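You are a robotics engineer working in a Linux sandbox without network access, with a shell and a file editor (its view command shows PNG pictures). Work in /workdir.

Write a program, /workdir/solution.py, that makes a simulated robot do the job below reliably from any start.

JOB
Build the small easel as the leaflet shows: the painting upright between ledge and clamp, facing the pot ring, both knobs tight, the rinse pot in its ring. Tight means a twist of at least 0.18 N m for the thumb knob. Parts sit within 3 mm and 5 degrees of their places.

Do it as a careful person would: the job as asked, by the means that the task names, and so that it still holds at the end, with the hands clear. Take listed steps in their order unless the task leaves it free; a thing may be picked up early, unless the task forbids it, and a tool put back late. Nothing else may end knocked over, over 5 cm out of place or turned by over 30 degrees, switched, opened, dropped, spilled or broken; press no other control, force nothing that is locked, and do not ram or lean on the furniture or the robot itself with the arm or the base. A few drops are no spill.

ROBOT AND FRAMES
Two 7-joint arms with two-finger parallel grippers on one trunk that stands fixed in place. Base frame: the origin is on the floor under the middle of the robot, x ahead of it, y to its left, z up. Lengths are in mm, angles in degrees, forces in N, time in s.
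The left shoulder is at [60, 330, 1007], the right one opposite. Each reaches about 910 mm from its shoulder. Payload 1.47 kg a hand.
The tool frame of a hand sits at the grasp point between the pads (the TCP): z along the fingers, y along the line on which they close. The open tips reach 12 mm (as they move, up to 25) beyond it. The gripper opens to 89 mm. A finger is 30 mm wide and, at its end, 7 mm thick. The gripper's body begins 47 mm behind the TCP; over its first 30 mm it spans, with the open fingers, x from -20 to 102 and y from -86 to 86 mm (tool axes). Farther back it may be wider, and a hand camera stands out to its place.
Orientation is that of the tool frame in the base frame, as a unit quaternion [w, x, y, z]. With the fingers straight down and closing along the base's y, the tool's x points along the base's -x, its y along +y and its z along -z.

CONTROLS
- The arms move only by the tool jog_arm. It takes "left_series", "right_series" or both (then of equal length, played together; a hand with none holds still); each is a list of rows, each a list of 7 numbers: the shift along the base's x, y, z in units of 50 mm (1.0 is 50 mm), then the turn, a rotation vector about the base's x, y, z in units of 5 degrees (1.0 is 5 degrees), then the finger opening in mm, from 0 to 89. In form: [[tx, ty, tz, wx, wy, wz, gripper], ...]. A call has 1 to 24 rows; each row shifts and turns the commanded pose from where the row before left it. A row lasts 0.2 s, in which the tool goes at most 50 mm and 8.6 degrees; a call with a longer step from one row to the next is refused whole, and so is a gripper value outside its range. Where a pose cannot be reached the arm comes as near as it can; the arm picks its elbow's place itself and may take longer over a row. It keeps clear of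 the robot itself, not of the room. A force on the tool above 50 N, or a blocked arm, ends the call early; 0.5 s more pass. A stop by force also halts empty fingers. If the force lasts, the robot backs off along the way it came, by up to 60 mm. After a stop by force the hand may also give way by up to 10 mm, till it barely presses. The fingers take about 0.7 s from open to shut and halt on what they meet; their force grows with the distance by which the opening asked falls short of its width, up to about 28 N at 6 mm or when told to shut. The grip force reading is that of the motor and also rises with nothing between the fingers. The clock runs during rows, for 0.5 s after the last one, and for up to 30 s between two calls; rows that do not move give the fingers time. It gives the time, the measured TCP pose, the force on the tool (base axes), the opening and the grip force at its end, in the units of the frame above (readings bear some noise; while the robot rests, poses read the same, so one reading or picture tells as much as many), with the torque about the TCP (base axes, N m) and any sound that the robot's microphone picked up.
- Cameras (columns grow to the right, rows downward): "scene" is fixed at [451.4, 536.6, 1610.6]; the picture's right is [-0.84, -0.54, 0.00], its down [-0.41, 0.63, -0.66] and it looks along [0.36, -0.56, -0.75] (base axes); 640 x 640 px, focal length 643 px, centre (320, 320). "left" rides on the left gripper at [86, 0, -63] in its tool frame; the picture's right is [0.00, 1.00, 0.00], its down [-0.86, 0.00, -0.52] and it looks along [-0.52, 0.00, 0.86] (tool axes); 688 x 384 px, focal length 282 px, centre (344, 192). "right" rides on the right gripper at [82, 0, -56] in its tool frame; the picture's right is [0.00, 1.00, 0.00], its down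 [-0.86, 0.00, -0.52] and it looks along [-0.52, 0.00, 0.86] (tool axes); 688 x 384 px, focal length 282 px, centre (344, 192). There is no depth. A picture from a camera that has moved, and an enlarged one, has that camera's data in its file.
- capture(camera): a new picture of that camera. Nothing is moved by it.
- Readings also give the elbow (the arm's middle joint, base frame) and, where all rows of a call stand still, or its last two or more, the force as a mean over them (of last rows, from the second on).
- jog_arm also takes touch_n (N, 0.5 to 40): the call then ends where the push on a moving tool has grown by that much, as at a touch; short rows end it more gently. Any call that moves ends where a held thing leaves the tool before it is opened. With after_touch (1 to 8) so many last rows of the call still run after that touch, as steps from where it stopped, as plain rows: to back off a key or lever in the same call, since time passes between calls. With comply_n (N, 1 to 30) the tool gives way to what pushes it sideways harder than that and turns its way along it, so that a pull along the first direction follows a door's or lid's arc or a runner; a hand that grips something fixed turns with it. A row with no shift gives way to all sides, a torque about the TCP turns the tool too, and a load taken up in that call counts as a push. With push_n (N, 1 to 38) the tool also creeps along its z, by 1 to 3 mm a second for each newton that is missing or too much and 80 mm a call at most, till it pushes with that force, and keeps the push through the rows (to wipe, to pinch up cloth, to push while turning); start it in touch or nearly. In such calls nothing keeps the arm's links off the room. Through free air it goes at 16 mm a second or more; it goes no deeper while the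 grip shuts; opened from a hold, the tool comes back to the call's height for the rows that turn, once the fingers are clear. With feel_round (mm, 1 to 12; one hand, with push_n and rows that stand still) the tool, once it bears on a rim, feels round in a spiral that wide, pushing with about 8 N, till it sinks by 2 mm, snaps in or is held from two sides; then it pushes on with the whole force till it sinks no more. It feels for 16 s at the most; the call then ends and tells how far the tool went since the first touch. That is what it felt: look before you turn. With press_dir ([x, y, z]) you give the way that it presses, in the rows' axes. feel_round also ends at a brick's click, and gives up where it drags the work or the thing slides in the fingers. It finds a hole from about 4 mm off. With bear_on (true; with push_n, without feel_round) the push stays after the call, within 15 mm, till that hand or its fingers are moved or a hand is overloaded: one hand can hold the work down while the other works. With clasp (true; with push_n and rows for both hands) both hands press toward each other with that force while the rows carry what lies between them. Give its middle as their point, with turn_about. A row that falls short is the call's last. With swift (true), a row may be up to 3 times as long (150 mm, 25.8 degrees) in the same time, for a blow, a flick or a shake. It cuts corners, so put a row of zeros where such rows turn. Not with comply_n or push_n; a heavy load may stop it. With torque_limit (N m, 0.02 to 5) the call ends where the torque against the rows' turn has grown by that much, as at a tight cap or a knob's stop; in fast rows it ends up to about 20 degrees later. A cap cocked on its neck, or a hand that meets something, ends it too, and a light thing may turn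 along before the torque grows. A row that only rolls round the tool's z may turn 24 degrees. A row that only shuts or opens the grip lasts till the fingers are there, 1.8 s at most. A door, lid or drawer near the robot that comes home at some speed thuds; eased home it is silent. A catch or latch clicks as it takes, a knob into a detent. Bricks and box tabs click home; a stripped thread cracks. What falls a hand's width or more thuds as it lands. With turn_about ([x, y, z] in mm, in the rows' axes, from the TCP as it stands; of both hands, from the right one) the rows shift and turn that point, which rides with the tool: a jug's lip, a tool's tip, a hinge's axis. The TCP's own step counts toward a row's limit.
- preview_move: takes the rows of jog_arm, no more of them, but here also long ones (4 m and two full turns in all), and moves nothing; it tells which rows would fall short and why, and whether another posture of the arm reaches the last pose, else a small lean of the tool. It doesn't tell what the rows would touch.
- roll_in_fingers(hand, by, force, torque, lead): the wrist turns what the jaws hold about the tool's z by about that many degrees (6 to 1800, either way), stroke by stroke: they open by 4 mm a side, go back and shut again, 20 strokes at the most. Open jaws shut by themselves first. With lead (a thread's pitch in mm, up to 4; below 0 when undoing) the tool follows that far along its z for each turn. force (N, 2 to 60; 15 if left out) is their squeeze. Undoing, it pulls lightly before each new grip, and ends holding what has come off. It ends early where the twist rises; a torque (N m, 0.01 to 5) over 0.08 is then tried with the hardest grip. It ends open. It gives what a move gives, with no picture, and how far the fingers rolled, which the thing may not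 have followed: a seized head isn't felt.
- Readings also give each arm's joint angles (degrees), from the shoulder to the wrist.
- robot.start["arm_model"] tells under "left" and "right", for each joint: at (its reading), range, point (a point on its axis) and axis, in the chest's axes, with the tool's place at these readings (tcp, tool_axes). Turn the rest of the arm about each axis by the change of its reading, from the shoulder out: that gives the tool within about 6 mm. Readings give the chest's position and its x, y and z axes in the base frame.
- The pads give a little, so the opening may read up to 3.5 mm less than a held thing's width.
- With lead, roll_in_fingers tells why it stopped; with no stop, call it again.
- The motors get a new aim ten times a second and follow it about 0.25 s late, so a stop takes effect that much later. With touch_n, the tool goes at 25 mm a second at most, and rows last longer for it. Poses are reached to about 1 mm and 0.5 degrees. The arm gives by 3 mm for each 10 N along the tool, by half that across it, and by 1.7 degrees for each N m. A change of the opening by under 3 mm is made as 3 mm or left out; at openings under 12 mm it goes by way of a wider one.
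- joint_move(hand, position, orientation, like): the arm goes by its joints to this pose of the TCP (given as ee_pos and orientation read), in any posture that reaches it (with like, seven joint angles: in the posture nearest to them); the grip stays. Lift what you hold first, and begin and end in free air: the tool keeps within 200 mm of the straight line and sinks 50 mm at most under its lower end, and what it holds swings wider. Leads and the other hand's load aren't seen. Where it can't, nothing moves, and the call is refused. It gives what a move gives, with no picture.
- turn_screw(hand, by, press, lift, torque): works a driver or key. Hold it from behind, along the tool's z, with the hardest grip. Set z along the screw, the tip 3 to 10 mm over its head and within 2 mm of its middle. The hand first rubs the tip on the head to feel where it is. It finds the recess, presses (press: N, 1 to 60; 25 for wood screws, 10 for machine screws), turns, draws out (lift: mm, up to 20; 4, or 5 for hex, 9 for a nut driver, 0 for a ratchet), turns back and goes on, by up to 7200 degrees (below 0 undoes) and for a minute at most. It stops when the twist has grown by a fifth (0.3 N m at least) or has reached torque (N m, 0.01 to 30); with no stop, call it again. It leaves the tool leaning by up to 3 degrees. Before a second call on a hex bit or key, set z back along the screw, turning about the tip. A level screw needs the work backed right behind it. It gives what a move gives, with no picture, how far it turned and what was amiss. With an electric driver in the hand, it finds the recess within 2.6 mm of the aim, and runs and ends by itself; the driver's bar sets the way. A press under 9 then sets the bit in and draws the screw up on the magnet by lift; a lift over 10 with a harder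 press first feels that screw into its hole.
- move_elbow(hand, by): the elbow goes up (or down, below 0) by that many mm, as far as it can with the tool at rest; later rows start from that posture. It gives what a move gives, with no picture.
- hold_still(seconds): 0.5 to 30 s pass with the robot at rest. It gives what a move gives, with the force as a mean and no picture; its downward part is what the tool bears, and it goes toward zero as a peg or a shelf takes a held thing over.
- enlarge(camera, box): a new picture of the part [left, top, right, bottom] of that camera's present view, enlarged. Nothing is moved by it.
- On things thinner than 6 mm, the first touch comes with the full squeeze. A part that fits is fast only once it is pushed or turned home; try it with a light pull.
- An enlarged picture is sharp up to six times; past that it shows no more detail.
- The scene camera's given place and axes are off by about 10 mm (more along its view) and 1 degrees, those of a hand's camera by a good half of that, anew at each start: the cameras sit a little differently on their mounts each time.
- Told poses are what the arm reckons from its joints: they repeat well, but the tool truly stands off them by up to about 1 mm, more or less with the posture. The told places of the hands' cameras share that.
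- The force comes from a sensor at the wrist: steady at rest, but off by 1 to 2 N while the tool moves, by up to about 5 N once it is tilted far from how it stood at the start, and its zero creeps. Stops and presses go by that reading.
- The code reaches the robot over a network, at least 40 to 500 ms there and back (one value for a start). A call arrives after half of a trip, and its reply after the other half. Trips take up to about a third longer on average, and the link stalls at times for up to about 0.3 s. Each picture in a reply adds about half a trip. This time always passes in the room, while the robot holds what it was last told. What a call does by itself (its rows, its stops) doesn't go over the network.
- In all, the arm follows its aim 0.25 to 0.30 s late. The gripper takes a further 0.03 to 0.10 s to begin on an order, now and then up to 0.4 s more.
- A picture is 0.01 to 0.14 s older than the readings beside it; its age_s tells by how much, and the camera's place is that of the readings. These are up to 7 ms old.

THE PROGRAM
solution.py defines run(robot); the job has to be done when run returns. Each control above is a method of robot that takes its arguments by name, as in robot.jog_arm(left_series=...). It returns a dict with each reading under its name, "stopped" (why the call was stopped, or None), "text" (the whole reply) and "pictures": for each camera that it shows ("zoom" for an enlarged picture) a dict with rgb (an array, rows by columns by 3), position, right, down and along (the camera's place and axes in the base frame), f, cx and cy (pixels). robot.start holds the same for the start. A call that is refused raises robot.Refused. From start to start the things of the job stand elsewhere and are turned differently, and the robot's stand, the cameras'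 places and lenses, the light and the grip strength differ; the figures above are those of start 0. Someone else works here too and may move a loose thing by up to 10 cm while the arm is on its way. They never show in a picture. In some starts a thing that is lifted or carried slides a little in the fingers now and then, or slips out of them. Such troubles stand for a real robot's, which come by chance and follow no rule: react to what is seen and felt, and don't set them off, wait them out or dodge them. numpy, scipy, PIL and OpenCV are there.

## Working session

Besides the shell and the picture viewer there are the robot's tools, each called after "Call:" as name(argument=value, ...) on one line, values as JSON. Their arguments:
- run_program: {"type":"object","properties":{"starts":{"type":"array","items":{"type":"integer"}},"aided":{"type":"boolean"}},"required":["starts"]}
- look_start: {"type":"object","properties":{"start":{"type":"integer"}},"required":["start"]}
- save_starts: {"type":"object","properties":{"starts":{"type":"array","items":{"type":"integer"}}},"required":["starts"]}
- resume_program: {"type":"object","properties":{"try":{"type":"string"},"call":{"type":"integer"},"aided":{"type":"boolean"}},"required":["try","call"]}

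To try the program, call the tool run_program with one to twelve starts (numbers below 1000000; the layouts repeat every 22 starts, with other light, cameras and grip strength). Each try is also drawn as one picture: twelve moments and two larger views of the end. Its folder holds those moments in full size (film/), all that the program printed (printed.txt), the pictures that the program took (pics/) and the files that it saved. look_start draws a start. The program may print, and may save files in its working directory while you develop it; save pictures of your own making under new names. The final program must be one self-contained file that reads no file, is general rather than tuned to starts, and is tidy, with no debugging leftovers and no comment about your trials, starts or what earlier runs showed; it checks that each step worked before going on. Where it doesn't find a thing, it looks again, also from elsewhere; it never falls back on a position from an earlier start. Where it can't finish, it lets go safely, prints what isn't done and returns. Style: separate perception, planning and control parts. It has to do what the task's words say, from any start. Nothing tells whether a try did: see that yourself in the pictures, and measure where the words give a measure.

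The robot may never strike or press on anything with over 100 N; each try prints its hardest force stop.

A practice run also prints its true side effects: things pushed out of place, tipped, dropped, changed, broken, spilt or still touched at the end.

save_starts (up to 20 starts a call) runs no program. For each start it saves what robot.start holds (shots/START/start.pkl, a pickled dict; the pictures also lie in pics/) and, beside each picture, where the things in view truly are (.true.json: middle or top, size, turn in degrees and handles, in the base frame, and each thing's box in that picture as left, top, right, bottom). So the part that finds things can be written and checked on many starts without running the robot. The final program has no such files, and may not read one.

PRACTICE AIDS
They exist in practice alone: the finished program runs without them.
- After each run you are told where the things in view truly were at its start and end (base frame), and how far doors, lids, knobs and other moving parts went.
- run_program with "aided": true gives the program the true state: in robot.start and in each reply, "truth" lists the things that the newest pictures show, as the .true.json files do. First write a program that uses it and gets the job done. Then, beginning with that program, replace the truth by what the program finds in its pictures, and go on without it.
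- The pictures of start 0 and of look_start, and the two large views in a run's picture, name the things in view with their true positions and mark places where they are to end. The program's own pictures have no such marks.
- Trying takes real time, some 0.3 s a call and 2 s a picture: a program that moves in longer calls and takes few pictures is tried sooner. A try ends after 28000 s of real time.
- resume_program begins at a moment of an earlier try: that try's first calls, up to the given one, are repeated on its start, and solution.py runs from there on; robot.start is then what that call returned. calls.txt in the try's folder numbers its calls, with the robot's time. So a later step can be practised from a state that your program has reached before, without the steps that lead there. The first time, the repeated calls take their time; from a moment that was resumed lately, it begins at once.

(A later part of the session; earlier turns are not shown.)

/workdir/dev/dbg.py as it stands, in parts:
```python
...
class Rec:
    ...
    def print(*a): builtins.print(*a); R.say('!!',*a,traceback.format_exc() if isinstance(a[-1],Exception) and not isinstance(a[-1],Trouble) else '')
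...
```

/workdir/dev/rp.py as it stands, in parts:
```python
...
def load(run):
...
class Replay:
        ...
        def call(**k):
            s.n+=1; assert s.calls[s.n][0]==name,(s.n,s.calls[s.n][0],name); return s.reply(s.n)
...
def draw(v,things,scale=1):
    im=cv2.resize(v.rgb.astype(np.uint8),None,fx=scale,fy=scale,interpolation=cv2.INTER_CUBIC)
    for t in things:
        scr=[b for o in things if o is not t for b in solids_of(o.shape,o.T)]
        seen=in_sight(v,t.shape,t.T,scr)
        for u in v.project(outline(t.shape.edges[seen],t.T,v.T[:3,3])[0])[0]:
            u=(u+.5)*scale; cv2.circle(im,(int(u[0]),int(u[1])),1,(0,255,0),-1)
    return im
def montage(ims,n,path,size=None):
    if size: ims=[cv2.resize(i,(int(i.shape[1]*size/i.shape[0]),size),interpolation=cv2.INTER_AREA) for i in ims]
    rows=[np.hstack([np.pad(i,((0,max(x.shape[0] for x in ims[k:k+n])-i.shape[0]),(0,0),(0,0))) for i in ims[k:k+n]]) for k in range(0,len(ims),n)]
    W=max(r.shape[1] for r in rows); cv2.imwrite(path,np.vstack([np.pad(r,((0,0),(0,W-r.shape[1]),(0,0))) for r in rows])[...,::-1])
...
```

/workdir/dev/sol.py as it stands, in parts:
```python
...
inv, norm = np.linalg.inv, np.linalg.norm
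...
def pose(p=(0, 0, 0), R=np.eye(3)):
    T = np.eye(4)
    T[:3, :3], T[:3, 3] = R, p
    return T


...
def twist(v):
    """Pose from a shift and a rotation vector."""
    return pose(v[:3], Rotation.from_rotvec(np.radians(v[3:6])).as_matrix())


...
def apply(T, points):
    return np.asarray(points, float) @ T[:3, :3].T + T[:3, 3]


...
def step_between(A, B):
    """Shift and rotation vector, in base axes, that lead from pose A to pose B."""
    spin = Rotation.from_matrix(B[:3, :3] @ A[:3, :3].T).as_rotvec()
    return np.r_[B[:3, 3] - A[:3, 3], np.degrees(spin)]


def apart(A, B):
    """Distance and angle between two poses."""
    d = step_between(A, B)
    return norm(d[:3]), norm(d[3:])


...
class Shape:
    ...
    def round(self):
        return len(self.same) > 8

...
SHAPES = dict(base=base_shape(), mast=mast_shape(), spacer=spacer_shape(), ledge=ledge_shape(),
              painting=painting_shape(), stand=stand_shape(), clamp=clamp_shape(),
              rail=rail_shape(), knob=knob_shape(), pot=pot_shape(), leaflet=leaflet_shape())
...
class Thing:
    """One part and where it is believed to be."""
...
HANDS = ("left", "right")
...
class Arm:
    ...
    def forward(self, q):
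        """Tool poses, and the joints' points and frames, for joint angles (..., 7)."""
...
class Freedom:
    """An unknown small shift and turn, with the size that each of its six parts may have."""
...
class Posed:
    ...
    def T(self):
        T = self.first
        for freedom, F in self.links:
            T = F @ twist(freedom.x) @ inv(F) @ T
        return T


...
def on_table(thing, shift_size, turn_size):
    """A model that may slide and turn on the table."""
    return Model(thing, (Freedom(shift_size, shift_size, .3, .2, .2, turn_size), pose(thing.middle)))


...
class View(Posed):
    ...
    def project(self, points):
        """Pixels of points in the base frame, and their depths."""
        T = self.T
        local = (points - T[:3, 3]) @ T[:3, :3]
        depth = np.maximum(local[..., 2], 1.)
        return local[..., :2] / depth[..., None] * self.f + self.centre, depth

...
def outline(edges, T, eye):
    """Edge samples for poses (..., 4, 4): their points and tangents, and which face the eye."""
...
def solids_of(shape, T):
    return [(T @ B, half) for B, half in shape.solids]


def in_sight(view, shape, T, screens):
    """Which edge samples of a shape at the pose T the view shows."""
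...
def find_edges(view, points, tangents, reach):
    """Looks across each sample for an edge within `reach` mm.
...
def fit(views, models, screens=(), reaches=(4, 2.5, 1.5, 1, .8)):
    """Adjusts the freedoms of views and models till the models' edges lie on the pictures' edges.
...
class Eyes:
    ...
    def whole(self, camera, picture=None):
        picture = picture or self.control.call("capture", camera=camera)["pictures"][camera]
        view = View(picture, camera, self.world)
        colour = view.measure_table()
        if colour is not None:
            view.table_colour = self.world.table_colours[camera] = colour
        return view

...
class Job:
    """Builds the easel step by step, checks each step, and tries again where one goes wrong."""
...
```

View /tmp/a.png

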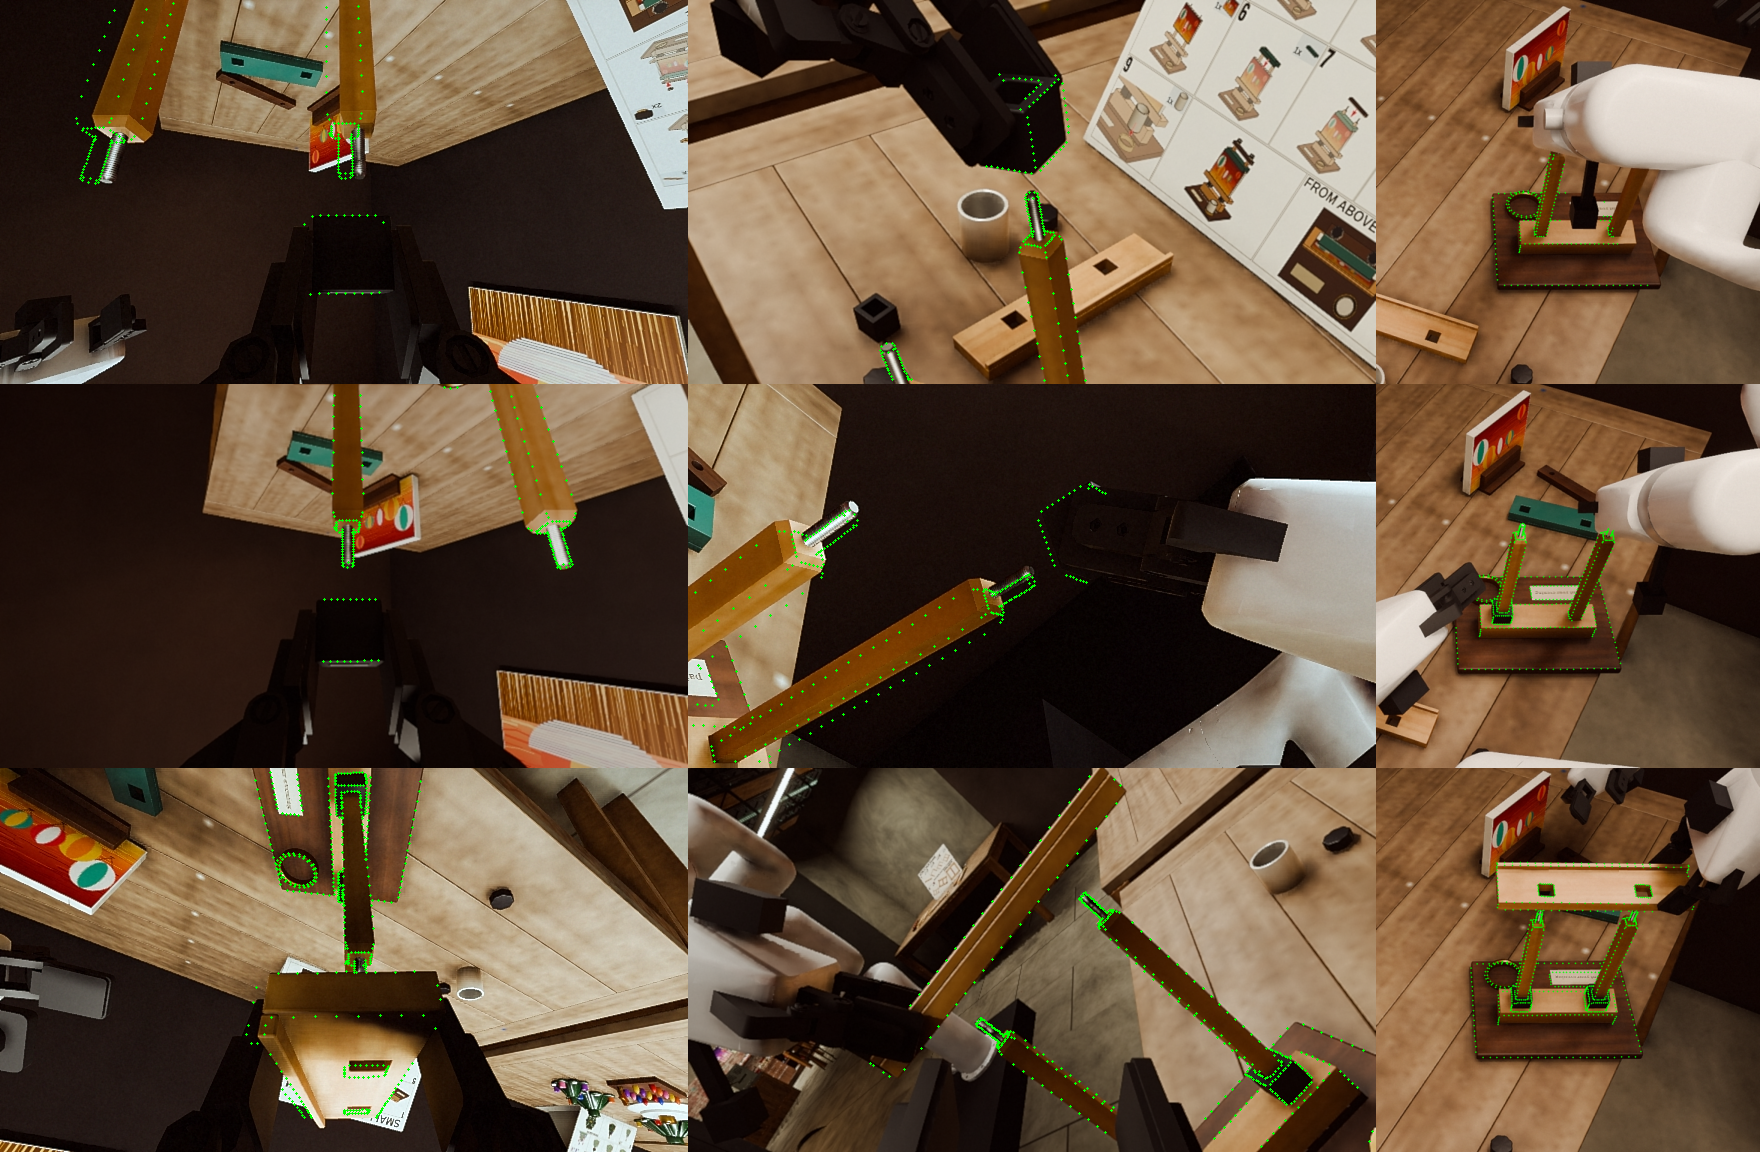

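```bash
cd /workdir/dev; export OMP_NUM_THREADS=1 OPENBLAS_NUM_THREADS=1; cat > t40.py <<'EOF'
import rp,sys
from rp import *
rec=load(sys.argv[1])
R=Replay(rec,0); j=Job(R); e=j.eyes; W=j.world
# views straight from the recording
def views_upto(n1):
    out=[]
    while R.n<n1:
        name,k,_=rec[0][R.n+1]
        if name=='capture': out.append(e.whole(k['camera'])); out[-1].n=R.n
        else: j.control.call(name)
    return out
first=[e.whole(c,p) for c,p in e.first_pictures.items()]
nb=min(x[0] for x in rec[1] if x[1]=='place_base')
vs=views_upto(nb)
st=[x for x in rec[1] if x[1]=='place_base'][0][3]
print([ (v.n,v.camera) for v in vs])
pickle.dump((vs,st),open('/tmp/v.pkl','wb'))
W.things=[Thing(k,T) for k,T,p in st['things']]
for v in vs: v.first=v.told@st['world']['lens_errors'][v.camera]
parts=[t for t in W.things if t.kind not in('leaflet','stand')]
for v in vs:
    ms=[on_table(t,.01,.01) for t in parts]; fit([v],ms,reaches=(1,))
    s0=sum(m.support*m.seen for m in ms)/sum(m.seen for m in ms)
    fr=Freedom(10,10,20,1.2,1.2,1.2); v.links=[(fr,v.first)]
    ms=[on_table(t,.01,.01) for t in parts]; fit([v],ms,reaches=(6,4,3,2,1.5,1,1))
    print(v.n,v.camera,'%.2f -> %.2f'%(s0,sum(m.support*m.seen for m in ms)/sum(m.seen for m in ms)),sum(m.seen for m in ms),fr.x,'q',rec[0][v.n-1][2].get(v.camera+'_joint angles')); v.links=[]
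montage([draw(v,parts) for v in vs if v.camera=='left'],2,'/tmp/a.png',384)
EOF
python3 t40.py 029_start67
```

```text
[(3, 'scene'), (5, 'right'), (9, 'left'), (11, 'left'), (13, 'left'), (15, 'left'), (18, 'right'), (21, 'right'), (24, 'right'), (27, 'right'), (29, 'left')]
3 scene 0.90 -> 0.90 1541 [ 0.1  0.1  0.1  0.  -0.   0. ] q None
5 right 0.86 -> 0.90 505 [ 0.   0.4 -0.4  0.1 -0.  -0. ] q [19.4, 21.6, 4.4, 98.1, -58.5, 63.9, 77.3]
9 left 0.63 -> 0.97 609 [ 1.1  0.1  1.  -0.2 -0.1  0. ] q [26.8, 29.4, -3.2, 91.7, 43.0, 38.8, -52.6]
11 left 0.45 -> 0.94 644 [-0.9 -1.1 -0.5  0.2  0.1  0.1] q [5.9, 24.0, 6.8, 96.5, 55.6, 57.5, -134.3]
13 left 0.77 -> 0.98 424 [ 0.1 -0.4  0.2  0.1  0.   0.1] q [11.5, 26.5, 0.8, 95.9, 48.7, 51.9, -97.2]
15 left 0.49 -> 0.93 1014 [-0.9  0.6 -0.7 -0.3  0.1 -0.2] q [-27.1, 34.9, 0.7, 68.7, 47.8, 89.5, -77.5]
18 right 0.84 -> 0.90 1021 [-0.  -0.6  0.3  0.   0.1  0. ] q [26.5, 10.8, 2.3, 118.6, -48.6, 28.3, 55.2]
21 right 0.82 -> 0.89 1084 [-0.5  0.   0.1  0.  -0.   0. ] q [54.6, 27.3, -1.6, 93.8, -57.3, 74.7, 117.7]
24 right 0.63 -> 0.90 401 [ 1.   0.1  0.3 -0.1  0.  -0. ] q [-27.9, 27.6, 23.0, 96.0, 34.5, 61.0, -105.2]
27 right 0.81 -> 0.91 612 [ 0.7  1.4  0.1  0.1 -0.2  0. ] q [46.9, 35.7, -21.2, 66.2, -25.5, 93.3, 109.6]
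29 left 0.88 -> 0.94 1044 [-1.5  0.6 -1.4  0.1  0.2 -0.1] q [-32.2, 43.0, 21.8, 64.9, 28.1, 99.5, -149.6]
```

View /tmp/a.png

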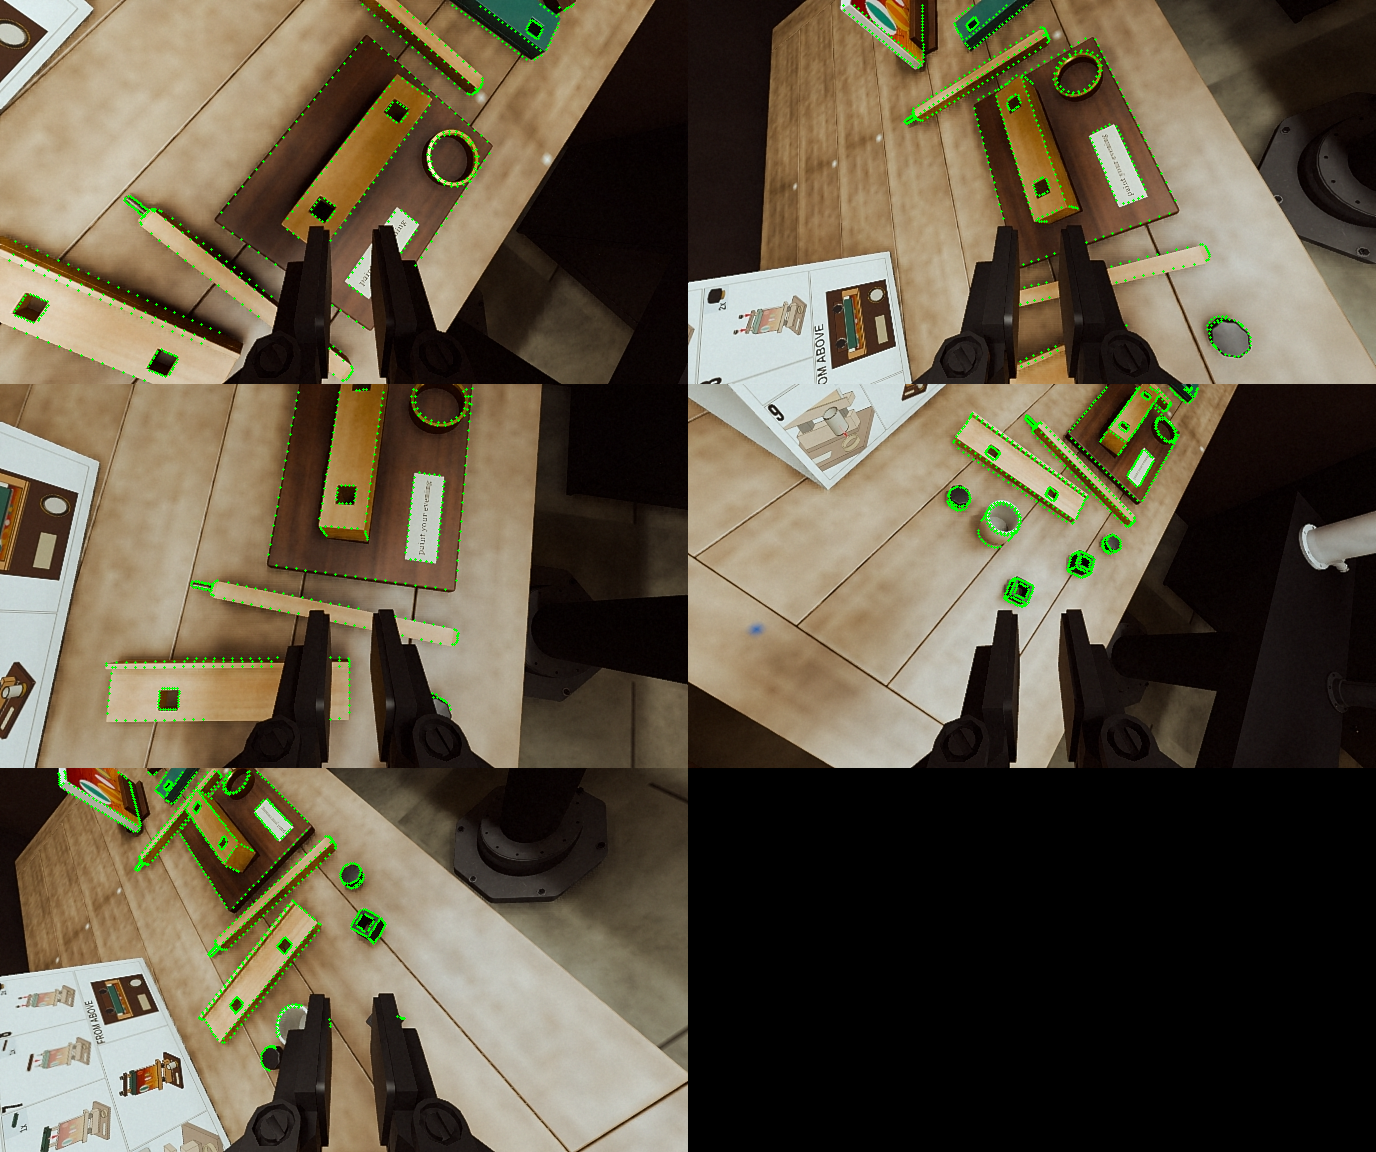

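```bash
cd /workdir/dev; export OMP_NUM_THREADS=1 OPENBLAS_NUM_THREADS=1; cat > t41.py <<'EOF'
# per-view measured camera poses over a whole try -> best lens
import rp,sys
from rp import *
from scipy.optimize import least_squares
def measured(run,upto=330):
    rec=load(run); out=[]
    R=Replay(rec,0); j=Job(R); e=j.eyes; W=j.world
    first=[e.whole(c,p) for c,p in e.first_pictures.items()]
    states=sorted(rec[1],key=lambda x:x[0]); st0=[x for x in states if x[1]=='place_base'][0]
    start=[(k,T) for k,T,p in st0[3]['things'] if k not in('leaflet','stand')]
    while R.n<min(upto,max(rec[0])):
        name,k,_=rec[0][R.n+1]
        if name!='capture' or k['camera']=='scene': j.control.call(name); continue
        v=e.whole(k['camera'])
        nxt=[x for x in states if x[0]>=max(R.n,st0[0])][0][3]
        # things that have not moved since the survey
        ts=[Thing(k,T) for k,T in start if any(k==k2 and p in(None,0) and apart(T,T2)[0]<6 for k2,T2,p in nxt['things'])]
        scr=[b for k2,T2,p in nxt['things'] if not any(apart(t.T,T2)[0]<6 for t in ts) for b in solids_of(SHAPES[k2],T2)]
        v.first=v.told@st0[3]['world']['lens_errors'][v.camera]
        fr=Freedom(10,10,10,1.2,1.2,1.2); v.links=[(fr,v.first)]
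        if not ts: continue
        ms=[on_table(t,.01,.01) for t in ts]; fit([v],ms,scr,reaches=(8,6,4,3,2,1.5,1,1))
        seen=sum(m.seen for m in ms); sup=sum(m.support*m.seen for m in ms)/max(seen,1)
        if seen>200 and sup>.75: out.append((R.n,v.camera,v.told,v.T,fr.x,fr.doubt,seen,sup,W.arms[v.camera].q.copy()))
    return out,st0[3]['world']['lens_errors']
if __name__=='__main__':
  for run in sys.argv[1:]:
    out,L=measured(run); pickle.dump((out,L),open(f'/tmp/meas_{run}.pkl','wb'))
    for hand in HANDS:
        o=[x for x in out if x[1]==hand]
        def res(p): return np.array([step_between(np.eye(4),inv(x[2]@twist(p))@x[3])*[1,1,1,5,5,5] for x in o])
        p=least_squares(lambda p:res(p).ravel(),step_between(np.eye(4),L[hand])).x
        np.set_printoptions(precision=2)
        print(run,hand,'survey',step_between(np.eye(4),L[hand]),'all',p)
        for x,r in zip(o,res(p)): print('   ',x[0],x[4],'->',r/[1,1,1,5,5,5],x[6],'%.2f'%x[7],x[8].round())
EOF
python3 t41.py 029_start67
```

```text
029_start67 left survey [-0.35  1.34 12.25 -0.58  0.03  0.94] all [-1.66  2.12 11.4  -0.53 -0.    0.75]
    9 [ 1.12  0.09  0.99 -0.18 -0.07  0.01] -> [ 2.42 -0.71  1.82 -0.23 -0.03  0.2 ] 609 0.97 [ 27.  29.  -3.  92.  43.  39. -53.]
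    11 [-0.66 -1.02 -0.47  0.2   0.05  0.08] -> [ 0.65 -1.84  0.37  0.15  0.08  0.27] 630 0.95 [   6.   24.    7.   96.   56.   58. -134.]
    13 [ 0.07 -0.39  0.17  0.09  0.03  0.08] -> [ 1.37 -1.2   1.    0.04  0.06  0.27] 424 0.98 [ 12.  26.   1.  96.  49.  52. -97.]
    15 [-0.93  0.6  -0.71 -0.26  0.09 -0.17] -> [ 0.37 -0.22  0.13 -0.31  0.13  0.02] 1014 0.93 [-27.  35.   1.  69.  48.  90. -78.]
    29 [-1.47  0.58 -1.37  0.13  0.19 -0.15] -> [-0.17 -0.24 -0.53  0.08  0.23  0.04] 1020 0.96 [ -32.   43.   22.   65.   28.  100. -150.]
    49 [ 0.57  0.92  0.39 -0.14 -0.57 -0.36] -> [ 1.87  0.12  1.23 -0.19 -0.54 -0.17] 238 0.95 [26. 45. -3. 78. -1. 50. 23.]
    59 [ 1.31  1.81 -3.95  0.38  0.09 -0.51] -> [ 2.6   1.   -3.11  0.33  0.12 -0.32] 507 0.88 [ 54.  51.   5.  84. -99.  96. 145.]
    69 [ 0.64  2.53 -3.75  0.4   0.11 -0.45] -> [ 1.93  1.72 -2.92  0.35  0.15 -0.26] 646 0.87 [ 59.  56.   6.  80. -95. 101. 146.]
    99 [-0.01  1.65  0.17  0.92  0.16 -0.57] -> [ 1.29  0.84  1.01  0.87  0.19 -0.38] 281 0.89 [ 17.  30. -12. 136. 107.  88. 150.]
    105 [-2.8   2.35  0.09  0.29 -0.49 -0.49] -> [-1.51  1.53  0.93  0.24 -0.46 -0.3 ] 569 0.86 [-11.  32.   1. 102.  48.  54.  62.]
    108 [-2.14  1.74  0.63  0.25 -0.56 -0.38] -> [-0.85  0.92  1.47  0.21 -0.53 -0.19] 246 0.84 [-12.  40.   2.  99.  49.  52.  57.]
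    186 [-5.09  1.07 -2.99 -0.11  0.13  0.04] -> [-3.8   0.24 -2.15 -0.16  0.16  0.23] 328 0.82 [ 42.  29.  -4. 109. -55.  41. -70.]
    194 [-6.8  -3.01 -1.67 -0.38  0.21  0.45] -> [-5.49 -3.84 -0.83 -0.43  0.24  0.64] 440 0.85 [ 44.  15.  14.  91. -44.  68. -75.]
    209 [-0.12  2.29 -0.4   0.12 -0.3  -0.28] -> [ 1.17  1.48  0.44  0.07 -0.27 -0.09] 271 0.91 [18. 48. -2. 74. -7. 44. 31.]
    232 [-2.27  2.95 -1.05  0.21 -0.04 -0.2 ] -> [-0.98  2.14 -0.22  0.16 -0.01 -0.01] 305 0.80 [ 48.  15.   5.  88. -25.  66. -87.]
    250 [-2.31  1.42 -1.86  0.06 -0.06 -0.09] -> [-1.01  0.6  -1.02  0.01 -0.02  0.1 ] 379 0.85 [ 47.  20.  10.  96. -25.  54. -79.]
    269 [-1.33  0.35 -0.22 -0.32  0.13 -0.21] -> [-0.03 -0.46  0.62 -0.37  0.16 -0.02] 503 0.91 [-29.  28.   3.  76.  50.  74. -65.]
    295 [-1.32 -0.22  0.56 -0.34  0.17 -0.2 ] -> [-0.02 -1.04  1.4  -0.39  0.2  -0.01] 496 0.91 [-28.  28.   1.  76.  51.  74. -66.]
    323 [-1.1  -0.23 -0.48 -0.37  0.1  -0.21] -> [ 0.2  -1.04  0.36 -0.42  0.14 -0.02] 501 0.90 [-28.  28.   1.  76.  51.  74. -66.]
029_start67 right survey [-2.32  1.42 -7.46 -0.1  -0.07  0.21] all [-2.04  1.72 -8.38 -0.15 -0.07  0.22]
    5 [ 0.25 -0.48 -0.39 -0.05 -0.04 -0.06] -> [-0.03 -0.79  0.52  0.01 -0.05 -0.06] 488 0.89 [ 19.  22.   4.  98. -58.  64.  77.]
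    18 [-0.04 -0.51  0.28  0.01  0.06  0.04] -> [-0.32 -0.81  1.2   0.06  0.05  0.03] 1002 0.91 [ 26.  11.   2. 119. -49.  28.  55.]
    21 [-0.47  0.13  0.07  0.03 -0.04  0.01] -> [-0.75 -0.18  0.99  0.08 -0.05  0.01] 1071 0.90 [ 55.  27.  -2.  94. -57.  75. 118.]
    24 [ 0.88  0.    0.28 -0.08  0.05 -0.04] -> [ 0.61 -0.3   1.19 -0.03  0.05 -0.04] 400 0.92 [ -28.   28.   23.   96.   34.   61. -105.]
    27 [ 0.33  1.22  0.05  0.1  -0.17  0.05] -> [ 0.05  0.91  0.97  0.15 -0.17  0.04] 599 0.93 [ 47.  36. -21.  66. -26.  93. 110.]
    32 [-0.51  0.08  0.32 -0.19 -0.1   0.1 ] -> [-0.79 -0.23  1.23 -0.14 -0.1   0.1 ] 691 0.83 [12. 50.  1. 64. 16. 74. 98.]
    43 [ 0.75 -1.   -0.53 -0.12 -0.   -0.  ] -> [ 0.47 -1.31  0.38 -0.07 -0.   -0.01] 278 0.84 [ 23.  48.   8.  66. -16.  83.   5.]
    78 [ 0.29 -2.18 -0.23 -0.24  0.04  0.16] -> [ 0.01 -2.49  0.68 -0.19  0.04  0.16] 249 0.95 [ 5. 49.  2. 68. -2. 63.  5.]
    129 [0.98 1.22 0.05 0.06 0.02 0.11] -> [0.7  0.92 0.97 0.11 0.02 0.11] 425 0.84 [  52.   47.   -7.   84.  -40.   21. -115.]
    137 [ 4.36  5.6  -0.04  0.41 -0.3  -0.16] -> [ 4.09  5.3   0.88  0.46 -0.3  -0.16] 318 0.82 [ 50.  17.  -0.  89. -44.  94. -65.]
    141 [ 5.98  4.63 -1.66  0.26 -0.48 -0.19] -> [ 5.71  4.33 -0.74  0.31 -0.49 -0.19] 318 0.77 [ 51.  17.   0.  89. -44.  94. -65.]
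    148 [ 1.47  2.34 -3.92 -0.08  0.04 -0.1 ] -> [ 1.19  2.04 -3.   -0.03  0.04 -0.1 ] 329 0.80 [ 50.  17.   1.  88. -45.  95. -65.]
    155 [ 0.34  2.4  -3.72 -0.07  0.14 -0.03] -> [ 0.06  2.1  -2.81 -0.02  0.13 -0.03] 330 0.82 [ 50.  17.   1.  88. -45.  95. -65.]
    164 [ 5.42  6.73 -0.88  0.46 -0.4  -0.23] -> [ 5.14  6.43  0.04  0.52 -0.4  -0.23] 313 0.82 [ 48.  17.   3.  89. -45.  95. -65.]
    262 [ 4.64 -1.57 -1.8  -0.26 -0.57  0.21] -> [ 4.36 -1.87 -0.88 -0.21 -0.58  0.21] 333 0.91 [-10. -34.  30. 146. -38.  38.  50.]
    266 [ 1.28  0.8  -0.89  0.11 -0.07 -0.11] -> [ 1.    0.5   0.03  0.16 -0.08 -0.11] 460 0.83 [ -3.  -5. -23. 121.  53.  66. -75.]
    271 [-2.23 -3.29  0.46 -0.36  0.26 -0.03] -> [-2.51 -3.6   1.37 -0.31  0.26 -0.03] 478 0.83 [-21. -14.  11. 140.  51.   8. -22.]
    275 [ 1.93  4.2  -1.58  0.53 -0.04  0.27] -> [ 1.65  3.9  -0.66  0.58 -0.04  0.26] 242 0.95 [  -5.   -6.   -4.  124.   60.   45. -123.]
    287 [-1.58 -1.39 -1.59 -0.2   0.18  0.08] -> [-1.86 -1.69 -0.68 -0.15  0.18  0.08] 343 0.94 [ 42.  24. -14.  84. -42.  87.  80.]
    292 [-5.21  0.56 -3.77 -0.2   0.36  0.36] -> [-5.49  0.26 -2.86 -0.14  0.36  0.36] 362 0.93 [ 54.  22.  -0.  85. -42. 100. 153.]
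    298 [-2.51 -4.43  1.08 -0.5   0.38 -0.5 ] -> [-2.79 -4.74  1.99 -0.45  0.38 -0.5 ] 309 0.91 [  5. -12.  -4. 136. -56.  14.  34.]
    303 [ 1.77  0.7  -1.21  0.12 -0.16  0.01] -> [ 1.5   0.4  -0.29  0.18 -0.16  0.01] 389 0.75 [-35.  24.  20.  88.  46.  61. -63.]
    315 [-1.37 -1.47 -1.42 -0.21  0.15  0.05] -> [-1.65 -1.78 -0.5  -0.15  0.15  0.05] 340 0.96 [ 43.  25. -16.  83. -41.  87.  80.]
    320 [-3.75  0.54 -3.21 -0.18  0.21  0.24] -> [-4.02  0.23 -2.29 -0.13  0.21  0.24] 362 0.92 [ 55.  22.  -1.  85. -42. 100. 152.]
    326 [-2.55 -4.41  0.87 -0.48  0.34 -0.48] -> [-2.83 -4.71  1.78 -0.43  0.34 -0.48] 312 0.93 [  4. -12.  -4. 136. -57.  14.  35.]
    330 [-3.23 -2.51 -0.4  -0.23  0.22  0.25] -> [-3.51 -2.81  0.51 -0.18  0.22  0.25] 343 0.87 [  9.  -7.  20. 125. -58.  44. 122.]
```

```bash
cd /workdir/dev; export OMP_NUM_THREADS=1 OPENBLAS_NUM_THREADS=1; cat > t42.py <<'EOF'
# full bundle over a try: lens + optional joint offsets / focal scale, with static parts free
import rp,sys
from rp import *
from scipy.optimize import least_squares
def observations(run,upto=330):
    rec=load(run); out=[]
    R=Replay(rec,0); j=Job(R); e=j.eyes; W=j.world
    first=[e.whole(c,p) for c,p in e.first_pictures.items()]
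    states=sorted(rec[1],key=lambda x:x[0]); st0=[x for x in states if x[1]=='place_base'][0]
    start=[(k,T) for k,T,p in st0[3]['things'] if k not in('leaflet','stand')]
    while R.n<min(upto,max(rec[0])):
        name,k,_=rec[0][R.n+1]
        if name!='capture' or (k['camera']=='scene' and R.n>5): j.control.call(name); continue
        v=e.whole(k['camera'])
        nxt=([x for x in states if x[0]>=max(R.n,st0[0])] or states[-1:])[0][3]
        idx=[i for i,(k,T) in enumerate(start) if (k!='base' or R.n<=st0[0]+3) and any(k==k2 and p in(None,0) and apart(T,T2)[0]<8 for k2,T2,p in nxt['things'])]
        ts=[Thing(*start[i]) for i in idx]
        scr=[b for k2,T2,p in nxt['things'] if not any(apart(t.T,T2)[0]<8 for t in ts) for b in solids_of(SHAPES[k2],T2)]
        v.first=v.told@st0[3]['world']['lens_errors'][v.camera]
        fr=Freedom(4,4,4,.6,.6,.6); v.links=[(fr,v.first)]
        if not ts: continue
        ms=[on_table(t,.7,.3) for t in ts]; fit([v],ms,scr,reaches=(8,6,4,3,2,1.5,1,1))
        rows=[]
        for i,m in zip(idx,ms):
            if m.seen<15 or m.support<.7: continue
            oth=scr+[b for o in ms if o is not m for b in solids_of(o.shape,o.T)]
            seen=in_sight(v,m.shape,m.T,oth); P,Tn,_=outline(m.shape.edges[seen],m.T,v.T[:3,3]); ac,off,cl=find_edges(v,P,Tn,1); px,d=v.project(P)
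            ok=(cl>.7)&(np.abs(off)<1.2); rows.append(np.c_[np.full(len(P),i),apply(inv(m.T),P),ac,((px-v.centre)*ac).sum(1)+off][ok])
        if rows and sum(map(len,rows))>40:
            out.append(dict(n=R.n,cam=v.camera,told=v.told,f=v.f,rows=np.vstack(rows),q=W.arms[v.camera].q.copy() if v.camera in HANDS else None,tool=W.arms[v.camera].T.copy() if v.camera in HANDS else None))
    return out,start,st0[3]['world']['lens_errors'],W.arms,st0[0]
if __name__=='__main__':
    for run in sys.argv[1:]: pickle.dump(observations(run),open(f'/tmp/obs_{run}.pkl','wb'))
EOF
cat > t43.py <<'EOF'
import sys
from rp import *
from scipy.optimize import least_squares
np.set_printoptions(precision=2)
CAM=['left','right','scene']
def solve(data,use,sel=lambda o:True,sig=.15):
    obs,start,L,arms,n0=data; obs=[o for o in obs if sel(o)]
    P=len(start); sizes=np.r_[np.tile([10,10,20,1.2,1.2,1.2],3),np.tile([3,3,.3,.2,.2,3],P),[sig if 'q' in use else 1e-4]*14,[.01 if 'f' in use else 1e-6]*3,[.02 if 'k' in use else 1e-6]*3,[3 if 'c' in use else 1e-4]*6]
    def unpack(p): return p[:18].reshape(3,6),p[18:18+6*P].reshape(P,6),p[18+6*P:32+6*P].reshape(2,7),p[-12:-9],p[-9:-6],p[-6:].reshape(3,2)
    def view_res(o,E,Ts,dq,df,k,cc):
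        c=CAM.index(o['cam']); C=o['told']
        if c<2: a=arms[o['cam']]; F=a.forward(np.array([o['q']+dq[c],o['q']]))[0]; C=F[0]@inv(F[1])@C
        C=C@twist(E[c]); r=o['rows']; T=Ts[r[:,0].astype(int)]; X3=(T[:,:3,:3]@r[:,1:4,None])[...,0]+T[:,:3,3]
        l=(X3-C[:3,3])@C[:3,:3]; u=l[:,:2]/l[:,2:]; u=u*(1+df[c]+k[c]*(u*u).sum(1,keepdims=True))*o['f']+cc[c]
        return (u*r[:,4:6]).sum(1)-r[:,6]
    def parts(B): return np.array([pose(apply(T,SHAPES[kk].middle))@twist(b)@inv(pose(apply(T,SHAPES[kk].middle)))@T for (kk,T),b in zip(start,B)])
    def res(z):
        E,B,*rest=unpack(z*sizes); Ts=parts(B)
        return np.r_[np.concatenate([view_res(o,E,Ts,*rest) for o in obs])/.4/2.4,z]
    z=np.zeros(len(sizes)); z[:18]=np.concatenate([step_between(np.eye(4),L[c]) for c in CAM])/sizes[:18]
    s=least_squares(res,z,max_nfev=8); E,B,*rest=unpack(s.x*sizes); Ts=parts(B)
    rms={c:np.sqrt(np.mean(np.concatenate([view_res(o,E,Ts,*rest) for o in obs if o['cam']==c])**2)) for c in CAM}
    return s.cost,rms,E,rest
if __name__=='__main__':
  for run in sys.argv[1:]:
    data=pickle.load(open(f'/tmp/obs_{run}.pkl','rb')); print(run,len(data[0]),'views')
    for use in ('','fkc','q','qfkc'):
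        cost,rms,E,rest=solve(data,use)
        print('  %-5s cost %.0f'%(use,cost),{c:round(float(r),2) for c,r in rms.items()},'L',E[0],'R',E[1])
        if 'q' in use: print('        dq',rest[0][0],rest[0][1])
        if 'f' in use: print('        f%',rest[1]*100,'k%',rest[2]*100,'c',rest[3].ravel())
EOF
(python3 t42.py 029_start67; python3 t43.py 029_start67) > /tmp/o1.txt 2>&1 & (python3 t42.py 029_start66; python3 t43.py 029_start66) > /tmp/o2.txt 2>&1; wait; cat /tmp/o1.txt /tmp/o2.txt
```

```text
029_start67 65 views
        cost 13351 {'left': 1.26, 'right': 0.86, 'scene': 0.47} L [-1.61  2.72 12.26 -0.51  0.01  0.86] R [-2.58  1.03 -7.17 -0.2  -0.09  0.22]
  fkc   cost 12390 {'left': 1.21, 'right': 0.84, 'scene': 0.45} L [-2.16  2.49 11.92 -0.21 -0.22  0.85] R [-2.54  0.97 -5.34 -0.24 -0.13  0.21]
        f% [ 0.32 -0.5  -0.43] k% [-0.09 -0.29 -2.53] c [-1.87 -1.74 -0.22  0.07  4.36 -0.3 ]
  q     cost 2980 {'left': 0.46, 'right': 0.54, 'scene': 0.43} L [-2.71  3.12 10.81 -0.46  0.06  0.36] R [-1.74  1.49 -7.28 -0.18 -0.18  0.37]
        dq [ 0.22  0.26  0.11 -0.28 -0.32  0.31 -0.02] [-0.04 -0.01 -0.    0.02  0.01  0.   -0.15]
  qfkc  cost 2922 {'left': 0.46, 'right': 0.53, 'scene': 0.42} L [-2.69  3.08 10.78 -0.44  0.05  0.38] R [-1.72  1.16 -6.29 -0.13 -0.15  0.35]
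        dq [ 0.2   0.25  0.1  -0.27 -0.32  0.3  -0.01] [-0.04 -0.05  0.01  0.05  0.   -0.01 -0.12]
        f% [ 0.01 -0.24 -0.36] k% [-0.02 -0.07 -1.1 ] c [-0.01 -0.16  0.18 -0.51  2.8  -0.41]
029_start66 44 views
        cost 3136 {'left': 0.63, 'right': 0.6, 'scene': 0.41} L [-0.77  3.6   5.08 -0.12  0.08  0.25] R [-3.06  4.85 -7.38  0.64  0.41  0.22]
  fkc   cost 2938 {'left': 0.61, 'right': 0.57, 'scene': 0.39} L [-0.66  3.67  4.49 -0.1   0.08  0.27] R [-3.76  5.41 -8.08  0.47  0.25  0.22]
        f% [ 0.32  0.13 -0.82] k% [-0.12  0.09 -1.9 ] c [ 0.13  0.02 -1.56  1.29  1.38 -0.07]
  q     cost 2322 {'left': 0.57, 'right': 0.45, 'scene': 0.38} L [-0.82  3.52  5.16 -0.1   0.09  0.21] R [-3.91  4.12 -6.19  0.55  0.45  0.16]
        dq [ 0.04 -0.04 -0.1   0.02  0.01 -0.04 -0.05] [-0.07 -0.1   0.02 -0.08  0.02 -0.04 -0.  ]
  qfkc  cost 2288 {'left': 0.57, 'right': 0.44, 'scene': 0.37} L [-0.7   3.57  4.78 -0.05  0.09  0.24] R [-3.97  3.87 -5.95  0.66  0.44  0.14]
        dq [ 0.04 -0.04 -0.11  0.02  0.01 -0.04 -0.03] [-0.07 -0.12  0.01 -0.05  0.04 -0.05 -0.  ]
        f% [ 0.19 -0.04 -0.92] k% [-0.06 -0.02 -1.7 ] c [ 0.14 -0.24 -0.05 -0.81 -0.02 -1.35]
```

```bash
cd /workdir; ls dev dev/src; wc -l dev/src/*
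```

```text
dev:
build.sh
dbg.py
e1.py
e2.py
e3.py
e4.py
ed.py
f1.py
f2.py
fake.py
g1.py
g2.py
h0.py
k0.py
k1.py
lib0.py
m1.py
m2.py
m3.py
mount0.npy
mount0b.npy
o_drop.py
o_survey.py
off.py
p1.py
p2.py
p3.py
rp.py
s1.py
sheet.py
sol.py
src
src_014
src_018
src_019
src_021
src_022
src_023
src_024
src_025
src_029
st.pkl
t1.py
t10.py
t11.py
t12.py
t13.py
t14.py
t15.py
t16.py
t17.py
t2.py
t20.py
t21.py
t22.py
t23.py
t24.py
t25.py
t26.py
t27.py
t28.py
t29.py
t3.py
t30.py
t31.py
t32.py
t33.py
t34.py
t35.py
t36.py
t37.py
t38.py
t39.py
t4.py
t40.py
t41.py
t42.py
t43.py
t5.py
t6.py
t7.py
t8.py
t9.py
v1.py
v10.py
v2.py
v3.py
v4.py
v5.py
v6.py
v7.py
v8.py
v9.py
vis0.py
x1.py
x2.py
x3.py
x4.py
x5.py

dev/src:
00_head.py
10_parts.py
20_robot.py
25_world.py
30_perception.py
32_search.py
40_planning.py
45_ways.py
50_control.py
60_eyes.py
70_job.py
   162 dev/src/00_head.py
   315 dev/src/10_parts.py
   159 dev/src/20_robot.py
    63 dev/src/25_world.py
   223 dev/src/30_perception.py
   231 dev/src/32_search.py
   397 dev/src/40_planning.py
   183 dev/src/45_ways.py
   131 dev/src/50_control.py
   309 dev/src/60_eyes.py
   398 dev/src/70_job.py
  2571 total
```

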